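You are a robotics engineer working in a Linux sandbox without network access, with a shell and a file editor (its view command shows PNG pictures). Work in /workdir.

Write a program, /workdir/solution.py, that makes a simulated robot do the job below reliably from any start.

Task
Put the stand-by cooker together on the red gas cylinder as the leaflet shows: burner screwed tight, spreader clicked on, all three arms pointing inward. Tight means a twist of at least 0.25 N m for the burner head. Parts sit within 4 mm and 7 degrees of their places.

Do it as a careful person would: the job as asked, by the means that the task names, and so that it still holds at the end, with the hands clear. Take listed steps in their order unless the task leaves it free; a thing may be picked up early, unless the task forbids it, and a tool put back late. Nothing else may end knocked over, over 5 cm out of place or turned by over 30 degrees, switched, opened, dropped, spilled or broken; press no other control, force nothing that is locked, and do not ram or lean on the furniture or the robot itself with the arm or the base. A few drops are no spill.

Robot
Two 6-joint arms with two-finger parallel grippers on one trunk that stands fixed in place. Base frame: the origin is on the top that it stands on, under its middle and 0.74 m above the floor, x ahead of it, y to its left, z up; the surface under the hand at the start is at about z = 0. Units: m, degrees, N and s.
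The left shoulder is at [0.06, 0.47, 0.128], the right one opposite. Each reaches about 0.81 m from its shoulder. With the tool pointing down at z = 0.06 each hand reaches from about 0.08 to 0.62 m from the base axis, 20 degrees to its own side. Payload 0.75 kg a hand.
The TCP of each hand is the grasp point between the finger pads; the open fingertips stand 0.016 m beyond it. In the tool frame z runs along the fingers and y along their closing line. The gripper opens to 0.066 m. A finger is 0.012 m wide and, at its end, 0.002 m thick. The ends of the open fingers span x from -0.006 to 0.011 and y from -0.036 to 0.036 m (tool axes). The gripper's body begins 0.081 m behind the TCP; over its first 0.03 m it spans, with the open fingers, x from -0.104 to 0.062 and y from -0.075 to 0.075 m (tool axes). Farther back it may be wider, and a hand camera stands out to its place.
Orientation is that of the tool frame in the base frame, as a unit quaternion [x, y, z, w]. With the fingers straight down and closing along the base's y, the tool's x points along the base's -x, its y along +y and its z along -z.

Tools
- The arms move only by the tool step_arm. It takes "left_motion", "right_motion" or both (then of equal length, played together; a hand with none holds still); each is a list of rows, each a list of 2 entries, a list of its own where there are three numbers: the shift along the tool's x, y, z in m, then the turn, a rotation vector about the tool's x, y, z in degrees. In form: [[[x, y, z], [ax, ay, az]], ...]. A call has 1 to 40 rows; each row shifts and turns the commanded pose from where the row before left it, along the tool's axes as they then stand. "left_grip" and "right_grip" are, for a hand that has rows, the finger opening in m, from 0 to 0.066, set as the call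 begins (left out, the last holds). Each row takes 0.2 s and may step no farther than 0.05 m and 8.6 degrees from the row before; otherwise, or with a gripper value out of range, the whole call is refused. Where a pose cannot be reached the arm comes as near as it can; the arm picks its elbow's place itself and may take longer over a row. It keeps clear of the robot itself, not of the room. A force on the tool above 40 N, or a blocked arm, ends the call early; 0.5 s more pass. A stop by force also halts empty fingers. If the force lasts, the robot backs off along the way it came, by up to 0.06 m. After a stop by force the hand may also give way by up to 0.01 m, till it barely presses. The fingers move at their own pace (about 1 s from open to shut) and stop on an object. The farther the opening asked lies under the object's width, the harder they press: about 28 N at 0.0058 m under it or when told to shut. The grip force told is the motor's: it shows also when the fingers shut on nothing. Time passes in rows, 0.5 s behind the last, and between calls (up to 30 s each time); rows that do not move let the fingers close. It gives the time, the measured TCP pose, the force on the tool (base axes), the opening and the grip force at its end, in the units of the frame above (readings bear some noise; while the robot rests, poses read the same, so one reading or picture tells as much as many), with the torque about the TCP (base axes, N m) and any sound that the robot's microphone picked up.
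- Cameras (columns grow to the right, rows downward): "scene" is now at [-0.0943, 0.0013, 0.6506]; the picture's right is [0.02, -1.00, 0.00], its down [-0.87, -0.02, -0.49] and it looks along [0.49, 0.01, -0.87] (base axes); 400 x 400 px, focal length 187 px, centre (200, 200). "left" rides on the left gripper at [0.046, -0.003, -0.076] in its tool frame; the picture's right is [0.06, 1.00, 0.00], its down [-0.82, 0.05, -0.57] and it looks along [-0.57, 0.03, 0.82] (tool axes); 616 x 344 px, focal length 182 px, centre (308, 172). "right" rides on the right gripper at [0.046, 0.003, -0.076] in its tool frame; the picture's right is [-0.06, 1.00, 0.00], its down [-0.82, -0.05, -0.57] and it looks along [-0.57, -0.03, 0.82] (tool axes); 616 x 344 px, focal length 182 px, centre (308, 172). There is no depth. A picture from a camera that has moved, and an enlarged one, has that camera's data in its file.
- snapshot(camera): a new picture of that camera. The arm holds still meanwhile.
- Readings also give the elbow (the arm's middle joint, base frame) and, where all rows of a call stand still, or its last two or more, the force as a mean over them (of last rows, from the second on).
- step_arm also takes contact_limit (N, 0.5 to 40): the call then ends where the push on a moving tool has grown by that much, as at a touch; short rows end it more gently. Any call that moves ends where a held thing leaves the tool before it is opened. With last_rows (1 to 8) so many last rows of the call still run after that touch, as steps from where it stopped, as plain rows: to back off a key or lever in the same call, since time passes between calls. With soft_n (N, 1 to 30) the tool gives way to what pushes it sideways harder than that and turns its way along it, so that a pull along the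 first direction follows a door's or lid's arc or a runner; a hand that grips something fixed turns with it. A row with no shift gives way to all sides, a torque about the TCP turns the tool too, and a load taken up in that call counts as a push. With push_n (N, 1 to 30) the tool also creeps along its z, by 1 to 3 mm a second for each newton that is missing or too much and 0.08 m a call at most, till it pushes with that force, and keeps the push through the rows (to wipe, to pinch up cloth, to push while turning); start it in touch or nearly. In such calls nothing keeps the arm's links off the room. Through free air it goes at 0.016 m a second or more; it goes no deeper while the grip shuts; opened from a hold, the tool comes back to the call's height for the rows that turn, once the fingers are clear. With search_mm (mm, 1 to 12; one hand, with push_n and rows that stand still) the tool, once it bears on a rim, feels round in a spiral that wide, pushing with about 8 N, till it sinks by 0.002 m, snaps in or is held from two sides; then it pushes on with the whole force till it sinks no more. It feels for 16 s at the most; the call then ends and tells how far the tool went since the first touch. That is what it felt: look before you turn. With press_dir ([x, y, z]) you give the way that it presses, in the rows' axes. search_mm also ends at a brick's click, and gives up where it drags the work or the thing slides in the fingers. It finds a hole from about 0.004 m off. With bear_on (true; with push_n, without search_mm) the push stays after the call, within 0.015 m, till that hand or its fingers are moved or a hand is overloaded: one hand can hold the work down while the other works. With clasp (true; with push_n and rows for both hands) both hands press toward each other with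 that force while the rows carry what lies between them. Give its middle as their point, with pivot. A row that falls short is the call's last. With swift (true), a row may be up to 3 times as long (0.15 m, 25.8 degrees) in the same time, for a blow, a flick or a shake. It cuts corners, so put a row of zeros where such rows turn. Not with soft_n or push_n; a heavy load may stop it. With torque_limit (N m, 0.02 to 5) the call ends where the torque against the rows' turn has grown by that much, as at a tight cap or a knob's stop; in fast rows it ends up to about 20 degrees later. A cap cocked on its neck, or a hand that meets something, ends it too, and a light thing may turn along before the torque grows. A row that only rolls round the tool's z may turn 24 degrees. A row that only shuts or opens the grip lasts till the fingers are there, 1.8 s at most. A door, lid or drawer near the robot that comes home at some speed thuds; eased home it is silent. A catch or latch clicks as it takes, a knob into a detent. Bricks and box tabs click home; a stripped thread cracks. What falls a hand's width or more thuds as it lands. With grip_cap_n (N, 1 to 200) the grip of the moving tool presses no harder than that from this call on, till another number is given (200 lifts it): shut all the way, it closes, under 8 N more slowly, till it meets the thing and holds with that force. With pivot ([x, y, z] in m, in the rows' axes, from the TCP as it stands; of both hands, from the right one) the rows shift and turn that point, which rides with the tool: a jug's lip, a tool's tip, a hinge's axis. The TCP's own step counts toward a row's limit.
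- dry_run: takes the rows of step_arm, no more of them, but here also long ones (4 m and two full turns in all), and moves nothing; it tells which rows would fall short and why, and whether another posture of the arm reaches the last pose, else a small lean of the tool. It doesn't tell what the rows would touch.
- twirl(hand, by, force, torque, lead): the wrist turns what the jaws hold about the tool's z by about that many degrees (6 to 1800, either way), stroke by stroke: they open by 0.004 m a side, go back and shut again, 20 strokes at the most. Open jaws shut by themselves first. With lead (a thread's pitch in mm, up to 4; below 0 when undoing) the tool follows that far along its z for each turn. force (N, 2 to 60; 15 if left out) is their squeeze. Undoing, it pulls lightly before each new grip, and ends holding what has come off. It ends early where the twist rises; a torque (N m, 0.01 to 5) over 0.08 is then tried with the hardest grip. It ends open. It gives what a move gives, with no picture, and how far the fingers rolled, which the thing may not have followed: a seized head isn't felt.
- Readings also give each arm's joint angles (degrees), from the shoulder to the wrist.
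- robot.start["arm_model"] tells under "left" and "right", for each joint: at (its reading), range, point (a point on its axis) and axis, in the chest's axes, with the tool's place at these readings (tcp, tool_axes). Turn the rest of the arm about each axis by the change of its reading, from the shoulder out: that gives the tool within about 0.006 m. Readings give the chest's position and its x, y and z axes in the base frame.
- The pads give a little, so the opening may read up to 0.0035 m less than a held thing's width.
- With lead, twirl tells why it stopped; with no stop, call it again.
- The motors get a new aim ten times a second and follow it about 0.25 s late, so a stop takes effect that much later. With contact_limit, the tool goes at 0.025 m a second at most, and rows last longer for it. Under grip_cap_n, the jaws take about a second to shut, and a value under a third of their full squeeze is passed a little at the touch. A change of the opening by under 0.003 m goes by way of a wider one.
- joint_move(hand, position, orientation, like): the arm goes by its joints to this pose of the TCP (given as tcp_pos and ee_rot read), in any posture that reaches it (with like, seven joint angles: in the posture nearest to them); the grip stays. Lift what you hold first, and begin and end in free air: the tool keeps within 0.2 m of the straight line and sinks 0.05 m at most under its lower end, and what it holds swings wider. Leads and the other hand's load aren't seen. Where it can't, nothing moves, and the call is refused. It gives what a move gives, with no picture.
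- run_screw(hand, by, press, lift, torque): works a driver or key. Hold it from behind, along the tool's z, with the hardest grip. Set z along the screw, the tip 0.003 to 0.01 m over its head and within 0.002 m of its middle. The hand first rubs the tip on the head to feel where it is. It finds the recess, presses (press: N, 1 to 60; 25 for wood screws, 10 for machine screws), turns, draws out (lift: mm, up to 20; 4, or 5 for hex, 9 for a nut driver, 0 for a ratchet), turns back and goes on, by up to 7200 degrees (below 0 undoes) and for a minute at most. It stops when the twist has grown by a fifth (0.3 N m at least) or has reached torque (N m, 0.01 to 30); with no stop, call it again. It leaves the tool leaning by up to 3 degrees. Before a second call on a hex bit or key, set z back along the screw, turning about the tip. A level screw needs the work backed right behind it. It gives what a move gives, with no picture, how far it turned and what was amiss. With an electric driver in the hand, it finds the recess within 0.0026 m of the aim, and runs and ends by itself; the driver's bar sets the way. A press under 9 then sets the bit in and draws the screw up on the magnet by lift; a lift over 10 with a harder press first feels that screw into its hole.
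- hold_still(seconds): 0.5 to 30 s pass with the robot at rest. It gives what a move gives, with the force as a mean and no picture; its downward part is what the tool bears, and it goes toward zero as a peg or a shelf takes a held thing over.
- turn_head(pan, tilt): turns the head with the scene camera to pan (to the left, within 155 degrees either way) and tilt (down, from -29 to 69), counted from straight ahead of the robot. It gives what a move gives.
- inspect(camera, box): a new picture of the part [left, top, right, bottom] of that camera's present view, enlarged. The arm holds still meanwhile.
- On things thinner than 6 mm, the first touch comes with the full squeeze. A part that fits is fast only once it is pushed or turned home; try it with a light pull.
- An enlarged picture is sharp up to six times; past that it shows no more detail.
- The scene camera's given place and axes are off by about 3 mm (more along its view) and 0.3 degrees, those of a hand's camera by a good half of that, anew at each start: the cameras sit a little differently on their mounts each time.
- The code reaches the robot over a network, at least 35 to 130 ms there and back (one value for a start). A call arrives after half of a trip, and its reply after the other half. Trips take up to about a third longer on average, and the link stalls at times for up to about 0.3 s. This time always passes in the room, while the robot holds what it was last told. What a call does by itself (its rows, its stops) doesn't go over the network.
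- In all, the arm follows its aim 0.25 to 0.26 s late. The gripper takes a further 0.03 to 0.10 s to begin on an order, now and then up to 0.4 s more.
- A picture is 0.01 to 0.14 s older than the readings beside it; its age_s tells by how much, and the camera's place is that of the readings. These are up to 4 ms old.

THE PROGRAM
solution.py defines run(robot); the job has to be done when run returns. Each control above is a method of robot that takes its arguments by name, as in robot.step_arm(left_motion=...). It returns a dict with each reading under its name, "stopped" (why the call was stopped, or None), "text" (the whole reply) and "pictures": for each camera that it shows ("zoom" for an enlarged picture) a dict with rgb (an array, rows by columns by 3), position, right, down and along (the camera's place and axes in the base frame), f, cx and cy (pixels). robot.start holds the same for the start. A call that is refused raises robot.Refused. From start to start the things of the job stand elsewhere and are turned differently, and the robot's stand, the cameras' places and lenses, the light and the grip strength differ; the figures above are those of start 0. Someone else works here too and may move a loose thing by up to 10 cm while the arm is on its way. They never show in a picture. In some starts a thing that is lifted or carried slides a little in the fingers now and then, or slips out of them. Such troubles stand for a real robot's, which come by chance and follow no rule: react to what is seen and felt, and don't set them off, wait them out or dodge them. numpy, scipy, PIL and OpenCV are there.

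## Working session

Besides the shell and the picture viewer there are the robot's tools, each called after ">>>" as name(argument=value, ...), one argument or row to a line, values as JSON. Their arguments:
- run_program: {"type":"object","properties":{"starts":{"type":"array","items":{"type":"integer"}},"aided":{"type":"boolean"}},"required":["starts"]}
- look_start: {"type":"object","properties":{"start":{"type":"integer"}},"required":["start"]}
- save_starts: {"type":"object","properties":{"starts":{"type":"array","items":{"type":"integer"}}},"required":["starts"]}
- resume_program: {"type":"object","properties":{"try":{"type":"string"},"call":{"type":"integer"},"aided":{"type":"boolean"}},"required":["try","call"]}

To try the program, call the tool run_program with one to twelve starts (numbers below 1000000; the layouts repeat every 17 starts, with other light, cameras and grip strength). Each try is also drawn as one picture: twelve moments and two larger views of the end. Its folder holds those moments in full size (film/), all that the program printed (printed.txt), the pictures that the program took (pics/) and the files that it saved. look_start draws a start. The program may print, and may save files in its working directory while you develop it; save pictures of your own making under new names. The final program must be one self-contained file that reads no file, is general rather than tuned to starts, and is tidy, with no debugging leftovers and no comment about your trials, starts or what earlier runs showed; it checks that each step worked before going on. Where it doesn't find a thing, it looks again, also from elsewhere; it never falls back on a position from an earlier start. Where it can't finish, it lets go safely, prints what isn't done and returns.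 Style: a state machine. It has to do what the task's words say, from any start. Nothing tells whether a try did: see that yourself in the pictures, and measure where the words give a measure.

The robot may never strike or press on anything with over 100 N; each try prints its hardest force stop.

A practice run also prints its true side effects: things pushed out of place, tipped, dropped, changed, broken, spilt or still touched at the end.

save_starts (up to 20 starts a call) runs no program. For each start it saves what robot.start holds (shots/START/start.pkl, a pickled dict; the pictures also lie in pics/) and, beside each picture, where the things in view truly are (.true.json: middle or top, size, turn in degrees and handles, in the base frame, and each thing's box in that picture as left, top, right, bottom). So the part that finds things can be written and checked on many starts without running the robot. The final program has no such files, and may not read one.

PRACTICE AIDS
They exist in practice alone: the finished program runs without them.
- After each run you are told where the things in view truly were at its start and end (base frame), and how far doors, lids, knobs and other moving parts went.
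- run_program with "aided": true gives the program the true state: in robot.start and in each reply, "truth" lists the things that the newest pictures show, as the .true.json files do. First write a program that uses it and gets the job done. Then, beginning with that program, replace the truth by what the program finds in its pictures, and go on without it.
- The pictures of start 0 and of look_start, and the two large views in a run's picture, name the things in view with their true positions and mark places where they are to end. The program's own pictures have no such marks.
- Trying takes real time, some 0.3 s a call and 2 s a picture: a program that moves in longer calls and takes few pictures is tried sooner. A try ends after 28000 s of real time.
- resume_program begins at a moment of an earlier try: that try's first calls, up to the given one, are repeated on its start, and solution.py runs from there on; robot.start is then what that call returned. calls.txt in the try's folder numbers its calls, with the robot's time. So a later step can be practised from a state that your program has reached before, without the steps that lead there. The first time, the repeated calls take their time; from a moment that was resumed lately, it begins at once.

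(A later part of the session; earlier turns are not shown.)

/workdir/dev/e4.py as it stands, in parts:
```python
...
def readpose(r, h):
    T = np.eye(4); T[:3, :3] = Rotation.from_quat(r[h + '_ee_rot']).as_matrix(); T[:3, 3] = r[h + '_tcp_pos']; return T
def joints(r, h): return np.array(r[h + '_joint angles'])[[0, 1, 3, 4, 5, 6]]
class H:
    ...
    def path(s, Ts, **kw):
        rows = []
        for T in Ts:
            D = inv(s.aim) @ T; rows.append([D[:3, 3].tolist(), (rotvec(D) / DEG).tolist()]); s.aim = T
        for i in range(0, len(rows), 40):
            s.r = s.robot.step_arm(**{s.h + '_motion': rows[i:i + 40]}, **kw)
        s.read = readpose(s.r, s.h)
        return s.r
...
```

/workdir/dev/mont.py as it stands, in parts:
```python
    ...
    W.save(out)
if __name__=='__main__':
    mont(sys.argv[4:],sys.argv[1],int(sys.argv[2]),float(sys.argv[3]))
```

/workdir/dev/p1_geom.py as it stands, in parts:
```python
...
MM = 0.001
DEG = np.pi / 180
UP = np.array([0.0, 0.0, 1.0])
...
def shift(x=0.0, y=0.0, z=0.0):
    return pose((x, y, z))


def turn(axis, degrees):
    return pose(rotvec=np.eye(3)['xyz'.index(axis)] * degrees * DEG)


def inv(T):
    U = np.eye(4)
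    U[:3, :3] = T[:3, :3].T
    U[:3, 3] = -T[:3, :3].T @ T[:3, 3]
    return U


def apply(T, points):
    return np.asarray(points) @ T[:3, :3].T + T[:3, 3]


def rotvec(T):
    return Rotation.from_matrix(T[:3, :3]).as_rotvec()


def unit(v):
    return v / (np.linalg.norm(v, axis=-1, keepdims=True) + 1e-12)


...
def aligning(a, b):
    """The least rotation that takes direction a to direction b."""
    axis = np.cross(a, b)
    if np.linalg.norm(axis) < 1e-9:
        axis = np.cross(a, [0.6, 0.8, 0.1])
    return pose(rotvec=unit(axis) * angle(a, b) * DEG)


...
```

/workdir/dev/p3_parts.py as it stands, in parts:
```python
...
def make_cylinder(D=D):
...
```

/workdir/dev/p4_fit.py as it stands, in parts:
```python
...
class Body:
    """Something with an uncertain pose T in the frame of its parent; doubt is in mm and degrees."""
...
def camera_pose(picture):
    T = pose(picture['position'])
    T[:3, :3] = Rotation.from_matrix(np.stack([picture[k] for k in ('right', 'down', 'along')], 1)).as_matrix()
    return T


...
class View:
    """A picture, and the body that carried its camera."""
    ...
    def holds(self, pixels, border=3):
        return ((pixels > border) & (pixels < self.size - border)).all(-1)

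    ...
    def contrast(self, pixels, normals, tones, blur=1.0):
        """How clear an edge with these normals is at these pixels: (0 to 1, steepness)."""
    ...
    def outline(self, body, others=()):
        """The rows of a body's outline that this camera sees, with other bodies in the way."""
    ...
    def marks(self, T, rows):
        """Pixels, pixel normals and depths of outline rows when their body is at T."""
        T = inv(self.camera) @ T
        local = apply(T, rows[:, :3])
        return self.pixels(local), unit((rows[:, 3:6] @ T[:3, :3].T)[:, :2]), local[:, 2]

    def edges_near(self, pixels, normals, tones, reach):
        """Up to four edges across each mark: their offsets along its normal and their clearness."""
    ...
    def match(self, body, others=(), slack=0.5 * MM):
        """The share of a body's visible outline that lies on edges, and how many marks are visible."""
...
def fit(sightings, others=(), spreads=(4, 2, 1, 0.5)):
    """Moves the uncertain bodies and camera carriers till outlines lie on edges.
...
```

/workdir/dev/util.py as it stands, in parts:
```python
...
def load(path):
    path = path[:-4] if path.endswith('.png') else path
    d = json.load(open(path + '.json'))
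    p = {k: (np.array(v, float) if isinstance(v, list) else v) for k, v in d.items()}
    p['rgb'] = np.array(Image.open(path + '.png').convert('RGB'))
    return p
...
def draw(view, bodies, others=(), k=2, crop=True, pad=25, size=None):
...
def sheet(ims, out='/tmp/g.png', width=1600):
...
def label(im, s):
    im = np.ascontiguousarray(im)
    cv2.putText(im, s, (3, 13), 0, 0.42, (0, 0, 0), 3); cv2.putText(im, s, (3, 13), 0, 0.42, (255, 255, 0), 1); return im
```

>>> run_program(
  starts=[0,7,14],
  aided=true,
)

```text
start 0: the program ran to its end; ended at 173 s after 155 calls; force stops 0; side effects: none; picture: runs/006_start0/film.png
truly, at the start (base frame, m): small gas cylinder middle [0.315, 0.045, 0.089], turned -86.0 degrees; wind shield middle [0.12, 0.14, 0.017], turned 137.0 degrees; pot support arm middle [0.213, -0.154, 0.073], turned -86.0 degrees; pot support arm middle [0.268, -0.151, 0.073], turned -86.0 degrees; pot support arm middle [0.323, -0.147, 0.073], turned -86.0 degrees; burner head middle [0.489, 0.112, 0.032], turned -152.0 degrees; flame spreader middle [0.387, 0.247, 0.014], turned 72.0 degrees; arm holder middle [0.268, -0.155, 0.026], turned -86.0 degrees; fresh quail egg middle [0.3, -0.305, 0.023], turned 139.0 degrees; fresh quail egg middle [0.25, -0.305, 0.023], turned 127.0 degrees; burner board middle [0.427, 0.225, 0.011], turned -84.0 degrees; fresh quail egg middle [0.3, -0.355, 0.023], turned -177.0 degrees; fresh quail egg middle [0.25, -0.355, 0.023], turned 49.0 degrees; pulp egg holder middle [0.275, -0.355, 0.007], turned -90.0 degrees; fresh quail egg middle [0.3, -0.405, 0.023], turned -147.0 degrees; upper egg tier middle [0.445, -0.345, 0.01], turned -90.0 degrees
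truly, at the end (base frame, m): small gas cylinder middle [0.315, 0.045, 0.089], turned -86.0 degrees; wind shield middle [0.12, 0.14, 0.017], turned 137.0 degrees; pot support arm middle [0.213, -0.154, 0.073], turned -86.0 degrees; pot support arm middle [0.268, -0.151, 0.073], turned -86.0 degrees; pot support arm middle [0.323, -0.147, 0.073], turned -86.0 degrees; burner head middle [0.489, 0.112, 0.032], turned -152.0 degrees; flame spreader middle [0.387, 0.247, 0.014], turned 72.0 degrees; fresh quail egg middle [0.25, -0.405, 0.023], turned 5.0 degrees; fresh quail egg middle [0.3, -0.405, 0.023], turned -147.0 degrees; fresh quail egg middle [0.25, -0.355, 0.023], turned 49.0 degrees; fresh quail egg middle [0.3, -0.355, 0.023], turned -177.0 degrees; fresh quail egg middle [0.25, -0.305, 0.023], turned 127.0 degrees; pulp egg holder middle [0.275, -0.355, 0.007], turned -90.0 degrees; fresh quail egg middle [0.3, -0.305, 0.023], turned 139.0 degrees; egg rack base middle [0.34, -0.56, 0.016], turned -90.0 degrees; napkin middle [0.421, 0.406, 0.017], its own corners [[0.494, 0.496, 0.005], [0.331, 0.504, 0.005], [0.328, 0.309, 0.005], [0.52, 0.309, 0.031]], 43% lying open
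2.   2.   2.   2.   1.9  1.4  0.6  0.5]
 [-1.2 -1.3 -1.2 -1.1 -1.  -0.9 -0.8 -0.7 -0.7 -0.6 -0.6 -0.3 -0.9 -0.8 -0.7]
 [-2.4 -2.5 -2.6 -2.5 -2.6 -2.6 -2.6 -2.6 -2.6 -2.6 -2.6 -2.6 -2.7 -3.3 -3.2]]
[[ 0.5  0.5  0.4  0.2  0.7  0.4  0.4  0.3  0.3  0.3  0.3  0.3 -0.4 -0.4 -0.4]
 [-0.7 -0.6 -0.6 -0.2  0.3  0.7  0.8  0.9  0.9  1.   1.   1.   0.6  0.5  0.5]
 [-3.2 -3.1 -3.1 -2.7 -2.8 -3.2 -3.3 -3.3 -3.2 -3.1 -3.  -2.9 -2.7 -2.6 -2.4]]
[[-0.3 -0.4 -0.6 -0.6 -0.6 -1.  -1.  -1.  -0.8 -0.8 -0.8 -0.2 -0.3  0.   0. ]
 [ 0.5  0.5  0.8  0.7  0.7  1.2  1.2  1.2  1.2  1.1  1.1  0.3  0.3  0.   0. ]
 [-2.3 -2.2 -2.2 -1.9 -1.7 -1.8 -1.5 -1.4 -1.4 -1.3 -1.2 -0.6 -0.7 -0.6 -0.6]]
right [ 34.8   9.   76.4  33.7  75.4 -28. ] [-0.1 -0.5  0.6 -0.4  0.6  0.2] None
right [45.2 -3.3 81.7 19.8 75.1 -8.6] [-0.   0.6  0.1  0.4 -0.1 -0.1] None
right [ 59.8  14.9  52.2   4.9  89.7 -35.7] [-0.  -0.2  0.2  0.3  0.1  0.3] None
right [ 83.4  18.1  51.6 -32.6  92.3 -11.7] [ 0.4 -0.2 -0.2  0.2  0.1 -0.2] None
right [ 34.3  24.4  36.   32.5 111.4 -77.8] [-0.2 -0.2 -0.2 -0.5  0.1  0.5] None
right [ 36.8  -6.4 101.9  39.8  60.9 -78.5] [-0.4  0.8 -0.3 -0.1  0.3 -0.5] None
right [ 92.4  -4.8  76.6 -22.2  91.2  88.3] [ 0.2 -0.5  0.9 -0.  -0.3  0. ] None
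right [ 60.1  16.2  66.7  11.7  77.5 -41.3] [ 0.2 -0.3  0.5 -0.8 -0.1  0.6] None
right [ 73.5   0.9  91.9 -17.4  56.   27.7] [ 0.1  1.  -0.2 -0.1  0.2  0.1] None
right [ 81.8  24.9  53.2 -21.1  87.4  51.4] [ 0.2 -0.   0.3 -0.1 -0.2 -0.2] None
right [ 92.3  13.5  54.4 -34.8 104.6  53.7] [ 0.3  1.2 -0.3 -0.2 -0.2 -0.1] None
right [ 47.1  -1.3  74.   18.6  88.  -64.5] [-0.   0.8 -0.4 -0.4  0.3  0.2] None
right [ 78.2  32.3  30.2 -28.4 109.9  30.6] [ 0.2  0.4 -0.5 -0.2  0.2 -0.1] None
right [ 44.7  16.   51.3  29.4 101.3  79.8] [-0.2  1.  -0.4 -0.2  0.3 -0.4] None
[[ 1.5  1.5  1.5  1.5  1.7  2.3  2.1  2.1  2.1  2.1  1.8  0.7  0.2 -0.7 -0.7]
 [ 2.   2.   2.   1.9  1.9  1.5  1.1  1.   1.   1.   1.1  1.4  1.6  1.8  1.7]
 [-7.9 -7.8 -7.7 -7.5 -7.2 -7.2 -7.1 -6.9 -6.7 -6.4 -6.2 -7.  -7.  -7.7 -7.6]]
[[-0.7 -0.7 -0.8 -0.8 -0.5 -0.7 -0.6 -0.6 -0.6 -0.4 -0.4 -0.4 -0.1 -0.3 -0.1]
 [ 1.7  1.7  1.4  1.5  1.8  2.1  2.2  2.2  2.2  2.   2.   1.9  1.1  0.1  0. ]
 [-7.5 -7.3 -7.  -6.8 -6.2 -4.5 -4.2 -4.1 -4.  -3.9 -3.8 -3.8 -5.1 -7.3 -7.1]]
[[-0.1 -0.1 -0.4 -0.3 -0.3 -0.3 -0.1 -0.1  0.   0.   0.3  0.3  0.1  0.3  0.3]
 [ 0.   0.1  0.1  0.2  0.   0.   0.   0.   0.1  0.1  0.5  0.5  0.5  1.   0.9]
 [-6.9 -6.6 -6.  -5.5 -3.8 -3.5 -3.2 -3.  -2.9 -2.8 -2.5 -2.5 -4.  -4.3 -4.3]]

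start 7: the program ran to its end; ended at 175 s after 155 calls; force stops 0; side effects: none; picture: runs/006_start7/film.png
truly, at the start (base frame, m): small gas cylinder middle [0.266, 0.075, 0.089], turned -81.0 degrees; wind shield middle [0.229, 0.256, 0.017], turned -91.0 degrees; pot support arm middle [0.23, -0.12, 0.073], turned -74.0 degrees; pot support arm middle [0.283, -0.105, 0.073], turned -74.0 degrees; pot support arm middle [0.336, -0.091, 0.073], turned -74.0 degrees; burner head middle [0.437, 0.112, 0.032], turned 77.0 degrees; flame spreader middle [0.343, 0.281, 0.014], turned 171.0 degrees; arm holder middle [0.284, -0.11, 0.026], turned -74.0 degrees; burner board middle [0.403, 0.288, 0.011], turned -95.0 degrees; fresh quail egg middle [0.25, -0.255, 0.023], turned 139.0 degrees; fresh quail egg middle [0.2, -0.255, 0.023], turned 127.0 degrees; fresh quail egg middle [0.25, -0.305, 0.023], turned -177.0 degrees; fresh quail egg middle [0.2, -0.305, 0.023], turned 49.0 degrees; pulp egg holder middle [0.225, -0.305, 0.007], turned -90.0 degrees; stand-by cooker leaflet middle [0.602, 0.03, 0.133], turned -92.0 degrees; upper egg tier middle [0.395, -0.295, 0.01], turned -90.0 degrees
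truly, at the end (base frame, m): small gas cylinder middle [0.266, 0.075, 0.089], turned -81.0 degrees; wind shield middle [0.229, 0.256, 0.017], turned -91.0 degrees; pot support arm middle [0.23, -0.12, 0.073], turned -74.0 degrees; pot support arm middle [0.283, -0.105, 0.073], turned -74.0 degrees; pot support arm middle [0.336, -0.091, 0.073], turned -74.0 degrees; burner head middle [0.437, 0.112, 0.032], turned 77.0 degrees; flame spreader middle [0.343, 0.281, 0.014], turned 171.0 degrees; fresh quail egg middle [0.2, -0.355, 0.023], turned 5.0 degrees; fresh quail egg middle [0.25, -0.355, 0.023], turned -147.0 degrees; egg rack base middle [0.29, -0.51, 0.016], turned -90.0 degrees; fresh quail egg middle [0.2, -0.305, 0.023], turned 49.0 degrees; fresh quail egg middle [0.25, -0.305, 0.023], turned -177.0 degrees; napkin middle [0.371, 0.456, 0.017], its own corners [[0.444, 0.546, 0.005], [0.281, 0.554, 0.005], [0.278, 0.359, 0.005], [0.47, 0.359, 0.031]], 43% lying open; pulp egg holder middle [0.225, -0.305, 0.007], turned -90.0 degrees; fresh quail egg middle [0.2, -0.255, 0.023], turned 127.0 degrees; fresh quail egg middle [0.25, -0.255, 0.023], turned 139.0 degrees
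-0.1 -0.1 -0.  -0.  -0.1 -0.1 -1.1 -1.3 -1.3]
 [ 3.5  3.4  3.1  2.9  2.8  2.3  2.1  2.1  2.   1.9  1.8  1.5  1.   0.9  1. ]
 [ 0.7  0.7 -0.1 -0.2 -0.3 -1.3 -1.2 -1.1 -1.  -0.9 -0.8 -1.  -0.8 -0.8 -0.8]]
[[-1.2 -1.2 -1.2 -1.2 -0.9 -0.9 -0.9 -0.9 -0.9 -0.9 -0.8 -0.8 -1.1 -1.4 -1.2]
 [ 1.   1.   1.1  1.1  1.7  1.8  1.9  1.8  1.9  1.9  1.9  1.8  1.6  1.1  1.2]
 [-0.8 -0.8 -0.8 -0.9 -1.2 -1.2 -1.3 -1.3 -1.4 -1.5 -1.5 -1.4 -1.3 -1.5 -1.3]]
[[-1.1 -1.2 -1.1 -1.6 -1.6 -1.5 -1.5 -1.5 -1.5 -1.3 -0.9 -0.9 -0.9 -0.8 -0.7]
 [ 1.1  1.1  1.1  1.6  1.5  1.6  1.5  1.5  1.5  1.2  0.8  0.9  0.9 -0.2  0.2]
 [-1.2 -1.1 -1.  -1.  -0.8  0.3  0.5  0.6  0.6  0.7  0.7  0.6  0.5  0.3  0.1]]
right [ 42.7   5.   81.7  31.4  70.1 -21.9] [-0.5 -0.6  1.   0.1  0.4 -0.3] None
right [55.1 -5.  83.6 15.1 72.   0.9] [-0.4  0.7 -0.1  0.8  0.  -0.6] None
right [ 67.7  16.3  50.2   1.8  89.9 -28.4] [-0.1 -0.4  0.3  0.2  0.   0.4] None
right [ 89.9  26.5  38.1 -34.9  99.8  -9.5] [ 0.4 -0.1 -0.4 -0.1  0.6 -0.4] None
right [ 41.5  17.6  46.9  30.2 104.5 -74.4] [-0.4  0.6  0.2 -0.2 -0.5  0.1] None
right [ 46.8  -9.5 105.2  35.9  54.6 -69.4] [-0.4  0.4 -0.4 -0.   0.8 -0.6] None
right [ 88.3  25.3  57.6 -30.   78.8  55.7] [ 0.2 -0.7  1.2  0.1 -0.6 -0. ] None
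right [100.1   2.3  68.2 -24.3  95.3  94.5] [ 0.4  0.6 -0.  -0.8 -0.4  0.2] None
right [ 67.5  17.3  65.    9.   76.6 -33.8] [-0.  -0.3  0.1 -0.3  0.6  0.1] None
right [ 81.9   4.4  87.5 -21.9  59.6  36.7] [-0.1  0.7 -0.3  0.3  0.5 -0.2] None
right [ 87.9  32.9  39.9 -22.5  94.5  54.9] [ 0.1 -0.2  0.  -0.1  0.1 -0.3] None
right [ 98.5  23.6  38.7 -36.9 112.4  55. ] [ 0.6  0.8  1.3  0.  -0.7  0.6] None
right [ 56.9  -2.6  75.6  15.2  85.  -55.6] [-0.2  0.5 -0.  -0.1 -0.  -0.1] None
right [52.6 13.4 55.2 27.3 96.7 85.7] [-0.2 -0.6  0.5 -0.  -0.   0.1] None
[[ 1.3  1.3  1.3  1.3  1.2  1.3  1.3  1.3  1.3  1.4  1.4  1.3  0.5 -0.2 -0.3]
 [-1.4 -1.5 -1.5 -1.5 -1.4 -1.4 -1.4 -1.4 -1.4 -1.4 -1.2 -1.1 -1.5 -1.3 -1.3]
 [ 4.1  3.9  3.7  3.6  3.6  3.5  3.4  3.2  3.1  2.9  2.8  2.6  1.8  0.9  0.8]]
[[-0.3 -0.2 -0.2 -0.2 -0.2 -0.2 -0.2 -0.2 -0.2 -0.  -0.  -0.  -0.3 -0.5 -0.5]
 [-1.3 -1.3 -1.2 -1.1 -1.1 -1.  -0.9 -0.8 -0.8 -0.9 -0.9 -0.9 -1.4 -2.  -2. ]
 [ 0.8  0.9  0.9  1.   1.1  1.2  1.2  1.2  1.2  1.3  1.3  1.2  0.3 -1.3 -1.3]]
[[-0.5 -0.5 -0.4 -0.4 -0.5 -0.6 -0.6 -0.3 -0.3 -0.2 -0.2 -0.2 -0.1 -0.  -0.2]
 [-2.  -1.9 -1.9 -1.8 -2.  -2.2 -2.1 -2.  -2.  -1.8 -1.7 -0.8 -0.6 -0.4 -0.8]
 [-1.3 -1.2 -1.  -0.9  1.   1.4  1.5  1.7  1.7  1.8  1.8  2.1  1.8  0.4  0.1]]

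start 14: the program ran to its end; ended at 172 s after 155 calls; force stops 0; side effects: none; picture: runs/006_start14/film.png
truly, at the start (base frame, m): small gas cylinder middle [0.313, 0.033, 0.089], turned -78.0 degrees; wind shield middle [0.092, 0.25, 0.017], turned 168.0 degrees; pot support arm middle [0.255, -0.168, 0.073], turned -94.0 degrees; pot support arm middle [0.31, -0.173, 0.073], turned -94.0 degrees; pot support arm middle [0.365, -0.177, 0.073], turned -94.0 degrees; burner head middle [0.147, 0.062, 0.032], turned -46.0 degrees; flame spreader middle [0.364, 0.256, 0.014], turned 102.0 degrees; arm holder middle [0.31, -0.177, 0.026], turned -94.0 degrees; burner board middle [0.381, 0.219, 0.011], turned -82.0 degrees; fresh quail egg middle [0.25, -0.305, 0.023], turned 139.0 degrees; fresh quail egg middle [0.2, -0.305, 0.023], turned 127.0 degrees; fresh quail egg middle [0.25, -0.355, 0.023], turned -177.0 degrees; upper egg tier middle [0.395, -0.345, 0.01], turned -90.0 degrees; fresh quail egg middle [0.2, -0.355, 0.023], turned 49.0 degrees; stand-by cooker leaflet middle [0.593, -0.029, 0.133], turned -89.0 degrees; pulp egg holder middle [0.225, -0.355, 0.007], turned -90.0 degrees
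truly, at the end (base frame, m): small gas cylinder middle [0.313, 0.033, 0.089], turned -78.0 degrees; wind shield middle [0.092, 0.25, 0.017], turned 168.0 degrees; pot support arm middle [0.255, -0.168, 0.073], turned -94.0 degrees; pot support arm middle [0.31, -0.173, 0.073], turned -94.0 degrees; pot support arm middle [0.365, -0.177, 0.073], turned -94.0 degrees; burner head middle [0.147, 0.062, 0.032], turned -46.0 degrees; flame spreader middle [0.364, 0.256, 0.014], turned 102.0 degrees; fresh quail egg middle [0.2, -0.405, 0.023], turned 5.0 degrees; fresh quail egg middle [0.25, -0.405, 0.023], turned -147.0 degrees; fresh quail egg middle [0.2, -0.355, 0.023], turned 49.0 degrees; fresh quail egg middle [0.25, -0.355, 0.023], turned -177.0 degrees; egg rack base middle [0.29, -0.56, 0.016], turned -90.0 degrees; fresh quail egg middle [0.2, -0.305, 0.023], turned 127.0 degrees; pulp egg holder middle [0.225, -0.355, 0.007], turned -90.0 degrees; fresh quail egg middle [0.25, -0.305, 0.023], turned 139.0 degrees; napkin middle [0.371, 0.406, 0.017], its own corners [[0.444, 0.496, 0.005], [0.281, 0.504, 0.005], [0.278, 0.309, 0.005], [0.47, 0.309, 0.031]], 43% lying open
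.6  2.5  1.7  1.7  1.  -0.8 -0.5]
 [ 0.  -0.4 -0.2 -0.2 -0.1 -0.1 -0.1 -0.1 -0.1  0.  -0.7 -0.7 -0.6 -1.5 -1.3]
 [-4.5 -4.3 -4.5 -4.5 -4.4 -4.4 -4.3 -4.2 -4.2 -4.2 -3.8 -3.8 -4.5 -4.3 -4.3]]
[[ 0.  -0.5 -0.7 -0.8  0.   0.   0.   0.  -0.1 -0.1 -0.2 -0.6 -0.5 -0.6 -0.5]
 [-0.9 -0.4  0.1  0.2  1.1  1.2  1.3  1.4  1.4  1.4  1.4  1.   0.6  0.4  0.3]
 [-4.2 -5.  -4.9 -4.9 -4.8 -4.7 -4.7 -4.6 -4.6 -4.5 -4.3 -4.2 -3.1 -2.5 -2.3]]
[[-0.5 -0.5 -0.4 -0.7 -0.8 -0.8 -0.8 -0.8 -0.8 -0.5 -0.5 -0.1  0.  -0.1 -0.1]
 [ 0.3  0.2  0.4  0.9  0.9  1.1  1.1  1.   1.   0.8  0.8  0.5  0.3 -0.1 -0.2]
 [-2.2 -2.  -1.8 -1.9 -1.7 -1.2 -1.  -0.9 -0.8 -0.4 -0.3 -0.2 -0.3 -1.2 -1.2]]
right [ 33.6   7.3  78.8  34.2  75.6 -29.5] [ 0.1 -1.   0.9 -0.5  0.3  0.7] None
right [44.  -5.2 83.9 20.4 75.2 -9.9] [-0.   0.   0.6  0.4 -0.3 -0.2] None
right [ 59.2  12.   56.5   5.2  88.4 -36.4] [ 0.3 -0.3  0.5 -0.3 -0.1  0.6] None
right [ 83.4  14.9  56.4 -32.6  90.9 -10.8] [ 0.6  0.3 -0.4 -0.3  0.5 -0.4] None
right [ 33.1  21.4  41.   32.3 110.2 -79.9] [-0.2  0.2 -1.  -0.3  0.4  0.4] None
right [ 35.3  -8.  103.6  40.4  61.7 -79.9] [-0.6  0.5 -0.8 -0.2  1.   0. ] None
right [ 92.8  -7.1  79.2 -22.3  91.1  88.8] [ 0.9 -0.2  0.3 -0.6  0.2  0.5] None
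right [ 59.5  13.7  70.4  11.9  76.4 -42.2] [ 0.1 -0.5  0.4 -0.6  0.5  0.5] None
right [ 73.3  -1.4  94.7 -17.4  55.5  27.6] [ 0.2  0.5 -0.1 -0.2  0.4  0.1] None
right [ 81.8  21.8  58.3 -21.1  85.6  52.1] [ 0.2 -0.4  0.4 -0.3  0.  -0. ] None
right [  55.6   24.8   32.2    4.2  110.  -110.2] [ 0.2 -0.4  0.4 -0.5  0.1  0.3] None
right [ 92.6  10.6  58.6 -34.6 103.7  54.7] [ 0.5  1.1 -0.4 -0.4  0.6 -0.1] None
right [ 60.6  36.7  28.3   7.1 100.7 107.6] [-0.2  0.3 -0.9 -0.2  0.7 -0.2] None
right [ 46.   -3.3  76.4  19.   88.  -65.6] [ 0.1  0.4  0.2 -0.2 -0.2  0. ] None
[[-0.9 -0.8 -0.7 -0.9 -0.8 -0.4  0.4  0.4  0.5  0.5  0.5  0.5  0.4 -0.5 -0.6]
 [-1.7 -1.7 -1.6 -1.7 -1.6 -1.3 -1.5 -1.4 -1.4 -1.4 -1.3 -1.3 -1.3 -0.8 -1. ]
 [-0.1 -0.   0.1  1.1  1.2  1.1  0.9  0.9  0.9  0.9  0.9  0.8  0.7  1.   0.9]]
[[-0.6 -0.6 -0.6 -0.6 -0.3 -0.4 -0.4 -0.4 -0.4 -0.4 -0.4 -0.4 -0.4 -0.6 -0.9]
 [-0.9 -0.9 -0.8 -0.7 -0.3 -0.1  0.   0.1  0.1  0.1  0.1  0.1  0.  -0.3 -0.7]
 [ 0.9  1.   1.   1.1  0.9  0.9  0.9  1.   0.9  1.   0.9  0.8  0.4 -0.7 -1.5]]
[[-0.9 -1.  -1.  -1.  -0.8 -0.7 -0.7 -0.7 -0.7 -0.5 -0.4 -0.3 -0.2 -0.2 -0.2]
 [-0.7 -0.8 -0.8 -0.7 -0.7 -0.7 -0.6 -0.6 -0.5 -0.4 -0.3  0.   0.1  0.1  0.1]
 [-1.5 -1.5 -0.3 -0.1  0.9  1.1  1.2  1.3  1.4  1.   0.8 -0.  -1.1 -1.4 -1.5]]
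```

```bash
cd /workdir; ls runs/006_start0; cat runs/006_start0/printed.txt
```

```text
calls.txt
film
film.png
log.pkl
pics
printed.txt
solution.py
(np.float64(0.0004432623954753253), np.float64(0.16976007149572253)) [ 52.4723  21.5096  51.5826  -0.1333 107.8228  52.2033] 11.233288610400209
(np.float64(0.0005987621683293904), np.float64(0.14873421620169025)) [ 50.6899  10.4165  67.9152  -0.0108 102.402   50.3438] 11.224002578725996
left [ 38.4 -15.7 112.7  37.2  52.6 -32.1] [-0.4 -0.8  0.1  0.2  0.7 -0.2] None
left [63.  18.6 58.3 -0.1 93.  39.8] [ 0.  -1.1  1.7  0.3 -0.8 -0.4] None
left [ 44.5 -19.8 107.6  30.1  62.6 -39.8] [-0.1  0.2 -0.  -0.1  0.2  0.1] None
left [ 65.1 -36.5 123.1 -18.6  54.   11.5] [ 0.   0.1 -0.3  0.1  0.2  0. ] None
left [ 68.6  -2.7  92.2 -12.8  69.   -9.2] [ 0.  -0.6  0.8 -0.3 -0.1  0.3] None
left [ 63.5   4.5  75.3  -1.   84.  -37.2] [ 0.2 -0.6  0.7 -0.5 -0.3 -0. ] None
left [60.5  3.4 83.6  4.7 69.2 19.6] [ 0.2  0.5 -0.5 -0.2  0.4 -0.5] None
left [ 51.4 -23.9 100.4   5.7  62.3 -12.3] [-0.3 -0.   0.   0.1  0.2 -0.4] None
left [ 95.    7.9  66.9 -37.1 104.6 120.4] [ 0.3 -0.5  0.9 -0.2 -0.4  0.3] None
left [ 48.9   8.5  68.8   5.   89.6 -98.1] [ 0.2 -0.2 -0.5 -0.2  0.5  0. ] None
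left [ 72.9 -10.7  86.  -21.1  80.6  82.2] [ 0.   0.3 -0.  -0.   0.  -0. ] None
left [ 41.6 -10.3  94.   18.2  79.2 -76.3] [-0.1 -0.3 -0.5 -0.   0.   0. ] None
left [ 83.8 -11.2  86.7 -27.1  78.4  40.4] [-0.   0.5  0.5  0.   0.2 -0.2] None
left [ 30.7  25.3  32.8  33.3 117.2 -18.8] [-0.6 -0.8  1.6 -0.2 -0.6 -0.1] None
[[ 2.   2.1  2.   2.   1.9  2.   2.   2.   2.   2.   2.   1.9  1.4  0.6  0.5]
 [-1.2 -1.3 -1.2 -1.1 -1.  -0.9 -0.8 -0.7 -0.7 -0.6 -0.6 -0.3 -0.9 -0.8 -0.7]
 [-2.4 -2.5 -2.6 -2.5 -2.6 -2.6 -2.6 -2.6 -2.6 -2.6 -2.6 -2.6 -2.7 -3.3 -3.2]]
[[ 0.5  0.5  0.4  0.2  0.7  0.4  0.4  0.3  0.3  0.3  0.3  0.3 -0.4 -0.4 -0.4]
 [-0.7 -0.6 -0.6 -0.2  0.3  0.7  0.8  0.9  0.9  1.   1.   1.   0.6  0.5  0.5]
 [-3.2 -3.1 -3.1 -2.7 -2.8 -3.2 -3.3 -3.3 -3.2 -3.1 -3.  -2.9 -2.7 -2.6 -2.4]]
[[-0.3 -0.4 -0.6 -0.6 -0.6 -1.  -1.  -1.  -0.8 -0.8 -0.8 -0.2 -0.3  0.   0. ]
 [ 0.5  0.5  0.8  0.7  0.7  1.2  1.2  1.2  1.2  1.1  1.1  0.3  0.3  0.   0. ]
 [-2.3 -2.2 -2.2 -1.9 -1.7 -1.8 -1.5 -1.4 -1.4 -1.3 -1.2 -0.6 -0.7 -0.6 -0.6]]
right [ 34.8   9.   76.4  33.7  75.4 -28. ] [-0.1 -0.5  0.6 -0.4  0.6  0.2] None
right [45.2 -3.3 81.7 19.8 75.1 -8.6] [-0.   0.6  0.1  0.4 -0.1 -0.1] None
right [ 59.8  14.9  52.2   4.9  89.7 -35.7] [-0.  -0.2  0.2  0.3  0.1  0.3] None
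right [ 83.4  18.1  51.6 -32.6  92.3 -11.7] [ 0.4 -0.2 -0.2  0.2  0.1 -0.2] None
right [ 34.3  24.4  36.   32.5 111.4 -77.8] [-0.2 -0.2 -0.2 -0.5  0.1  0.5] None
right [ 36.8  -6.4 101.9  39.8  60.9 -78.5] [-0.4  0.8 -0.3 -0.1  0.3 -0.5] None
right [ 92.4  -4.8  76.6 -22.2  91.2  88.3] [ 0.2 -0.5  0.9 -0.  -0.3  0. ] None
right [ 60.1  16.2  66.7  11.7  77.5 -41.3] [ 0.2 -0.3  0.5 -0.8 -0.1  0.6] None
right [ 73.5   0.9  91.9 -17.4  56.   27.7] [ 0.1  1.  -0.2 -0.1  0.2  0.1] None
right [ 81.8  24.9  53.2 -21.1  87.4  51.4] [ 0.2 -0.   0.3 -0.1 -0.2 -0.2] None
right [ 92.3  13.5  54.4 -34.8 104.6  53.7] [ 0.3  1.2 -0.3 -0.2 -0.2 -0.1] None
right [ 47.1  -1.3  74.   18.6  88.  -64.5] [-0.   0.8 -0.4 -0.4  0.3  0.2] None
right [ 78.2  32.3  30.2 -28.4 109.9  30.6] [ 0.2  0.4 -0.5 -0.2  0.2 -0.1] None
right [ 44.7  16.   51.3  29.4 101.3  79.8] [-0.2  1.  -0.4 -0.2  0.3 -0.4] None
[[ 1.5  1.5  1.5  1.5  1.7  2.3  2.1  2.1  2.1  2.1  1.8  0.7  0.2 -0.7 -0.7]
 [ 2.   2.   2.   1.9  1.9  1.5  1.1  1.   1.   1.   1.1  1.4  1.6  1.8  1.7]
 [-7.9 -7.8 -7.7 -7.5 -7.2 -7.2 -7.1 -6.9 -6.7 -6.4 -6.2 -7.  -7.  -7.7 -7.6]]
[[-0.7 -0.7 -0.8 -0.8 -0.5 -0.7 -0.6 -0.6 -0.6 -0.4 -0.4 -0.4 -0.1 -0.3 -0.1]
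 [ 1.7  1.7  1.4  1.5  1.8  2.1  2.2  2.2  2.2  2.   2.   1.9  1.1  0.1  0. ]
 [-7.5 -7.3 -7.  -6.8 -6.2 -4.5 -4.2 -4.1 -4.  -3.9 -3.8 -3.8 -5.1 -7.3 -7.1]]
[[-0.1 -0.1 -0.4 -0.3 -0.3 -0.3 -0.1 -0.1  0.   0.   0.3  0.3  0.1  0.3  0.3]
 [ 0.   0.1  0.1  0.2  0.   0.   0.   0.   0.1  0.1  0.5  0.5  0.5  1.   0.9]
 [-6.9 -6.6 -6.  -5.5 -3.8 -3.5 -3.2 -3.  -2.9 -2.8 -2.5 -2.5 -4.  -4.3 -4.3]]
```

```bash
cd /workdir; cat >> dev/p4_fit.py <<'EOF'
def scan(view, rows, poses, blur, marks=160):
    """How well outline rows lie on edges at each of many poses of their body."""
    rows = rows[::1 + len(rows) // marks]
    scores = []
    for T in np.array_split(inv(view.camera) @ poses, 1 + len(poses) // 2000):
        R = np.swapaxes(T[:, :3, :3], 1, 2)
        pixels = view.pixels(rows[:, :3] @ R + T[:, None, :3, 3])
        scores.append(view.contrast(pixels, unit(rows[:, 3:6] @ R[..., :2]), rows[:, 6:9], blur)[0] @ rows[:, 9])
    return np.concatenate(scores) / rows[:, 9].sum()


def leaders(scores, places, apart, count):
    """Indices of the best scores whose places lie apart."""
    chosen = []
    for i in np.argsort(-scores)[:400]:
        if all(np.linalg.norm(places[i] - places[j]) > apart for j in chosen):
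            chosen.append(i)
            if len(chosen) == count:
                break
    return chosen


def grid(*ranges):
    """All combinations of values within +-reach at a step, for (reach, step) pairs."""
    return np.array(list(itertools.product(*(np.arange(-round(reach / step), round(reach / step) + 1) * step for reach, step in ranges))))


def orient(view, body, others=(), reach=8.0):
    """Finds how a hand's camera is truly turned, to within reach degrees, from a body that it sees."""
    hand, C, rows = view.carrier, view.camera, view.outline(body, others)
    if len(rows) < 20:
        return 0.0
    step = max(3 / view.f / DEG, reach / 10)
    swings = grid((reach, step), (reach, step), (0.6 * reach, 2 * step))
    P = np.tile(np.eye(4), (len(swings), 1, 1))
    P[:, :3, :3] = Rotation.from_rotvec(swings * DEG).as_matrix()
    P = C @ aligning(UP, apply(inv(C) @ body.world, rows[:, :3].mean(0))) @ P
    P = P @ inv(P[len(P) // 2])
    scores = scan(view, rows, P @ body.world, 2.0)
    start, doubt, body.doubt, results = hand.T, body.doubt, None, []
    for i in leaders(scores, swings * [1, 1, 0.5], 2 * step, 4):
        hand.T = inv(P[i]) @ start
        fit([(view, body)], others, (5, 3, 2, 1.5, 1, 0.5))
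        results.append((view.match(body, others)[0], hand.T))
    body.doubt = doubt
    score, hand.T = max(results, key=lambda result: result[0])
    return score


EOF
cat > /tmp/t2.py <<'EOF'
import sys; sys.path.insert(0,'dev')
from util import *
for f in ['p1_geom','p2_shape','p3_parts','p4_fit','p5_kin','e4']: exec(open(f'dev/{f}.py').read())
import time
shape=make_cylinder(); out=[]; ims=[]
for st in (0,7,14):
    cyl,start,log=pickle.load(open(f'runs/006_start{st}/log.pkl','rb'))
    c=Body(shape,shift(*cyl['centre'][:2])@turn('z',cyl['yaw']+90))
    for e in log[1:]:
        h,r,p,q=e; pic=p['pictures'][h]
        T=readpose(r,h); hand=Body(None,T,(10,4)); v=View(pic,hand,inv(T)@camera_pose(pic))
        t=time.time(); s=orient(v,c); D_=inv(T)@hand.T
        out.append((st,h,joints(r,h),T,hand.T,s,v.mount,pic,c.T))
        if st==0: ims.append(label(draw(v,[c],size=(260,260),pad=8),'%.2f'%s))
        if st==0: print(st,h,joints(r,h),'%.2f'%s,(D_[:3,3]*1000).round(1),(rotvec(D_)/DEG).round(1),(v.mount[:3,3]*1000).round(1))
print(np.sort([o[5] for o in out]).round(2))
pickle.dump(out,open('/tmp/he.pkl','wb')); sheet(ims[:18])
EOF
time python3 /tmp/t2.py
```

```text
0 left [ 38.  -16.5 112.8  37.4  53.3 -32.3] 0.61 [-1.4 -1.9 -5.4] [ 0.8 -1.9 -6. ] [ 47.   -2.7 -76.5]
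0 left [63.  17.5 60.   0.2 92.2 39.4] 0.59 [ 3.6 -5.6 -6.8] [ 0.9 -0.2 -5.2] [ 46.4  -2.3 -76.7]
0 left [ 44.4 -19.6 107.6  30.   62.8 -39.7] 0.60 [-2.1 -3.  -7.2] [ 0.4 -1.6 -5.5] [ 46.9  -2.6 -76.9]
0 left [ 65.1 -36.4 122.8 -18.5  54.2  11.5] 0.59 [ 3.8 -3.6 -3. ] [ 1.  -1.8 -6.4] [ 46.8  -1.9 -76.6]
0 left [ 68.6  -3.3  93.  -13.1  68.9  -8.9] 0.57 [ 0.6 -2.4 -5.4] [ 0.9 -1.8 -6. ] [ 46.5  -2.8 -76.6]
0 left [ 63.7   3.9  76.   -1.5  83.7 -37.2] 0.61 [-1.9 -3.  -6.7] [ 0.1 -1.2 -5.3] [ 46.9  -3.  -76.9]
0 left [60.7  3.9 83.1  4.5 69.6 19.1] 0.48 [ 2.2 -3.2 -5.5] [ 2.  -1.3 -5. ] [ 47.1  -2.4 -76.9]
0 left [ 51.1 -23.9 100.4   5.8  62.5 -12.7] 0.61 [-4.  -3.7 -8.8] [ 0.5 -0.7 -5.5] [ 47.   -2.6 -76.4]
0 left [ 95.3   7.4  67.8 -37.3 104.2 120.7] 0.60 [-0.3  1.5 -7.6] [ 0.1  2.5 -5.6] [ 45.8  -2.4 -76.6]
0 left [ 49.1   8.3  68.3   4.8  90.1 -98.1] 0.54 [ 2.1  0.7 -4.3] [-1.1 -2.3 -5.4] [ 46.5  -3.3 -76.7]
0 left [ 72.9 -10.4  86.  -21.1  80.6  82.2] 0.60 [-0.6  0.9 -5.9] [ 1.6  2.1 -6.1] [ 46.3  -2.2 -76.9]
0 left [ 41.5 -10.6  93.5  18.2  79.2 -76.3] 0.60 [ 1.8 -1.7 -6.2] [-0.9 -2.7 -5.7] [ 46.6  -3.4 -76.6]
0 left [ 83.8 -10.7  87.2 -27.1  78.6  40.2] 0.56 [ 2.1  0.8 -8.1] [ 2.2 -0.  -6.2] [ 46.1  -2.2 -77.7]
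0 left [ 30.1  24.5  34.4  33.1 116.6 -18.9] 0.51 [ 2.1 -2.5 -3.3] [ 1.  -1.3 -4.5] [ 47.   -2.9 -77.1]
0 right [ 34.7   8.5  77.   33.3  76.  -27.8] 0.66 [ 2.8 -2.5 -1.5] [-0.7 -0.8  2.1] [ 45.5   2.8 -76.5]
0 right [45.2 -2.7 81.8 20.2 75.  -8.7] 0.68 [ 5.7  0.9 -0.9] [-0.4 -1.4  1.5] [ 46.2   2.3 -76.4]
0 right [ 59.8  14.7  52.4   5.2  89.8 -35.4] 0.62 [-0.4  2.4 -1.7] [ 0.1 -0.2  1.6] [ 46.5   2.4 -76.6]
0 right [ 83.8  17.9  51.4 -32.4  92.4 -11.9] 0.63 [ 1.   4.2 -2.3] [ 0.  -0.2  1.2] [ 46.4   2.1 -75.9]
0 right [ 34.1  24.2  35.8  32.  111.5 -77.3] 0.65 [ 1.5  1.  -0.8] [ 0.5 -1.   1.5] [ 46.1   2.5 -76.7]
0 right [ 36.4  -5.6 101.6  39.7  61.2 -79. ] 0.61 [ 0.8 -0.4 -0.5] [ 0.7 -0.9  2. ] [ 47.    3.5 -75.8]
0 right [ 92.6  -5.3  77.5 -22.2  90.9  88.3] 0.50 [ 6.9  0.5 -3.1] [0.4 0.5 1.1] [ 45.6   3.1 -76.8]
0 right [ 60.3  15.9  67.2  10.9  77.4 -40.7] 0.66 [1.  1.3 0.2] [ 0.3 -0.6  1.7] [ 45.3   2.4 -76.4]
0 right [ 73.6   1.9  91.7 -17.5  56.2  27.8] 0.64 [ 3.6  0.9 -0. ] [-0.1  0.1  1.6] [ 46.2   2.4 -76.5]
0 right [ 82.   24.9  53.5 -21.2  87.2  51.2] 0.61 [5.5 1.1 0.5] [-0.2  0.   1.4] [ 45.9   3.  -76.5]
0 right [ 92.6  14.7  54.1 -35.  104.4  53.6] 0.53 [ 5.1 -0.7 -3. ] [-0.5  0.4  0.8] [ 46.4   2.5 -76.1]
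0 right [ 47.1  -0.5  73.6  18.2  88.3 -64.3] 0.65 [ 1.   2.2 -0.4] [ 0.5 -1.   1.8] [ 46.2   2.7 -76.1]
0 right [ 78.4  32.7  29.7 -28.6 110.1  30.5] 0.61 [ 4.   0.2 -1.2] [-0.6  0.1  1.3] [ 46.2   2.7 -76.4]
0 right [ 44.5  17.   50.9  29.2 101.6  79.4] 0.56 [ 6.  -3.3 -1.3] [-0.8  0.   1.5] [ 46.4   3.  -76.6]
[0.44 0.45 0.46 0.48 0.49 0.5  0.5  0.51 0.52 0.52 0.53 0.53 0.54 0.54 0.54 0.55 0.55 0.55 0.55 0.56 0.56 0.56 0.56 0.56 0.56 0.57 0.57 0.57 0.57 0.57 0.57
 0.57 0.57 0.58 0.58 0.58 0.58 0.58 0.58 0.59 0.59 0.59 0.59 0.59 0.59 0.59 0.6  0.6  0.6  0.6  0.6  0.61 0.61 0.61 0.61 0.61 0.61 0.61 0.61 0.61 0.61 0.61
 0.61 0.62 0.62 0.63 0.63 0.63 0.64 0.64 0.64 0.65 0.65 0.65 0.65 0.65 0.66 0.66 0.66 0.66 0.67 0.68 0.68 0.68]
real	0m20.241s
user	0m20.172s
sys	0m0.575s
```

View /tmp/g.png

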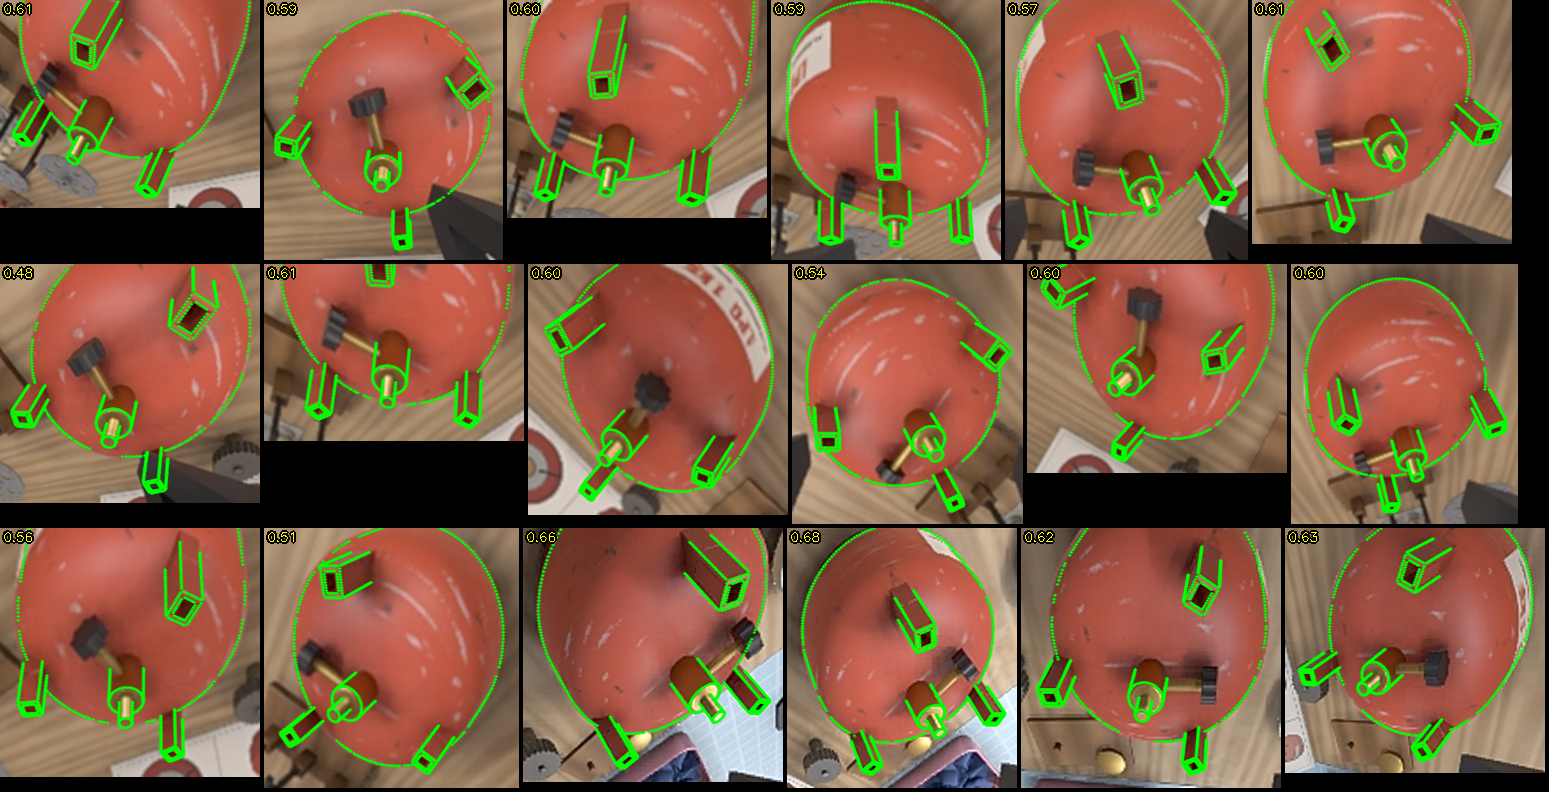

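```bash
cd /workdir; cat > /tmp/t3.py <<'EOF'
import sys; sys.path.insert(0,'dev')
from util import *
for f in ['p1_geom','p2_shape','p3_parts','p4_fit','p5_kin','e4']: exec(open(f'dev/{f}.py').read())
out=pickle.load(open('/tmp/he.pkl','rb'))
S=[]
for st,h,q,T,Tt,s,mount,pic,cT in out:
    hand=Body(None,T,(10,4)); hand.T=Tt; S.append((View(pic,hand,mount),Body(None,cT),0.5))
for p,x,y,yaw in [('runs/003_start0/pics/013_zoom',.315,.045,4),('runs/004_start1/pics/006_zoom',.351,.148,268),('runs/004_start2/pics/006_zoom',.306,.08,-9),('runs/004_start3/pics/006_zoom',.327,.007,0),('runs/004_start5/pics/006_zoom',.304,.06,1),('runs/004_start12/pics/006_zoom',.248,.035,-13)]:
    pic=load(p); S.append((View(pic,Body(None,camera_pose(pic),(3,.3)),np.eye(4)),Body(None,shift(x,y)@turn('z',yaw),((.3,.3,0),(0,0,.3))),3))
for p in ['006_zoom','007_zoom','012_zoom','013_zoom']:
    pic=load('runs/005_start0/pics/'+p); v=View(pic,Body(None,camera_pose(pic),(10,4)),np.eye(4)); b=Body(make_cylinder(),shift(.315,.045)@turn('z',4))
    if p in('006_zoom','012_zoom'): print(orient(v,b)); last=v.carrier.T
    else: v.carrier.T=last; fit([(v,b)])
    S.append((v,b,6))
def rowsof(shape,v,b):
    b.shape=shape; return v.outline(b)
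def tune(make,D,keys,S,sweeps=4,delta=0.5,others=lambda v:()):
    for it in range(sweeps):
        sh=make(D)
        for v,b,w in S: b.shape=sh; fit([(v,b)],others(v),spreads=(1,.5))
        def sc(D):
            sh=make(D); t=0;n=0
            for v,b,w in S:
                b.shape=sh; rows=v.outline(b,others(v)); px,nr,dp=v.marks(b.world,rows)
                o,c=v.edges_near(px,nr,rows[:,6:9],4.)
                wt=rows[:,9]*v.holds(px)
                t+=w*((c*np.exp(-.5*(o/np.hypot(.8,.3*MM*v.f/dp)[:,None])**2)).max(1)@wt)/wt.sum(); n+=w
            return t/n
        s0=sc(D)
        for k in keys:
            d=delta*(0.2 if k=='domee' else 3 if k in('dome0','low0','lowh') else 1)
            a,c=sc({**D,k:D[k]-d}),sc({**D,k:D[k]+d})
            den=a+c-2*s0
            x=np.clip((a-c)/(2*den),-2,2) if den<0 else 2*np.sign(c-a)
            s1=sc({**D,k:D[k]+x*d})
            if s1>s0: D[k]+=x*d; s0=s1
        print(round(s0,4),{k:round(float(D[k]),2) for k in keys},flush=True)
if __name__=='__main__':
    S=S[:84:3]+S[84:]
    tune(make_cylinder,D,['R','rs','zs','so_a','so_b','si_a','si_b','zv','rv','dome0','domeh','domee','low0','lowh'],S,5)
    sh=make_cylinder(D)
    for v,b,w in S: b.shape=sh
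    sheet([draw(v,[b],size=(780,500)) for v,b,w in [S[-10],S[-4],S[-2],S[-1]]])
EOF
time python3 /tmp/t3.py
```

```text
0.6768055142510603
0.6524274779005725
0.4453 {'R': 89.5, 'rs': 74.91, 'zs': 158.0, 'so_a': 8.16, 'so_b': 7.12, 'si_a': 5.42, 'si_b': 4.5, 'zv': 157.7, 'rv': 12.0, 'dome0': 85.29, 'domeh': 42.0, 'domee': 2.49, 'low0': 41.04, 'lowh': 29.61}
0.5145 {'R': 90.5, 'rs': 74.82, 'zs': 157.99, 'so_a': 8.16, 'so_b': 7.12, 'si_a': 5.4, 'si_b': 4.5, 'zv': 157.7, 'rv': 12.0, 'dome0': 84.78, 'domeh': 42.0, 'domee': 2.47, 'low0': 44.04, 'lowh': 32.61}
0.5213 {'R': 90.69, 'rs': 74.78, 'zs': 157.99, 'so_a': 8.16, 'so_b': 7.12, 'si_a': 5.41, 'si_b': 4.5, 'zv': 157.7, 'rv': 11.96, 'dome0': 84.78, 'domeh': 42.0, 'domee': 2.47, 'low0': 42.23, 'lowh': 32.61}
0.5235 {'R': 90.69, 'rs': 74.79, 'zs': 157.99, 'so_a': 8.17, 'so_b': 7.12, 'si_a': 5.42, 'si_b': 4.5, 'zv': 157.7, 'rv': 11.96, 'dome0': 84.78, 'domeh': 42.0, 'domee': 2.47, 'low0': 41.82, 'lowh': 32.61}
0.5235 {'R': 90.69, 'rs': 74.79, 'zs': 157.99, 'so_a': 8.17, 'so_b': 7.12, 'si_a': 5.42, 'si_b': 4.5, 'zv': 157.7, 'rv': 11.96, 'dome0': 84.78, 'domeh': 42.48, 'domee': 2.47, 'low0': 41.82, 'lowh': 32.61}
real	0m46.561s
user	0m46.514s
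sys	0m0.240s
```

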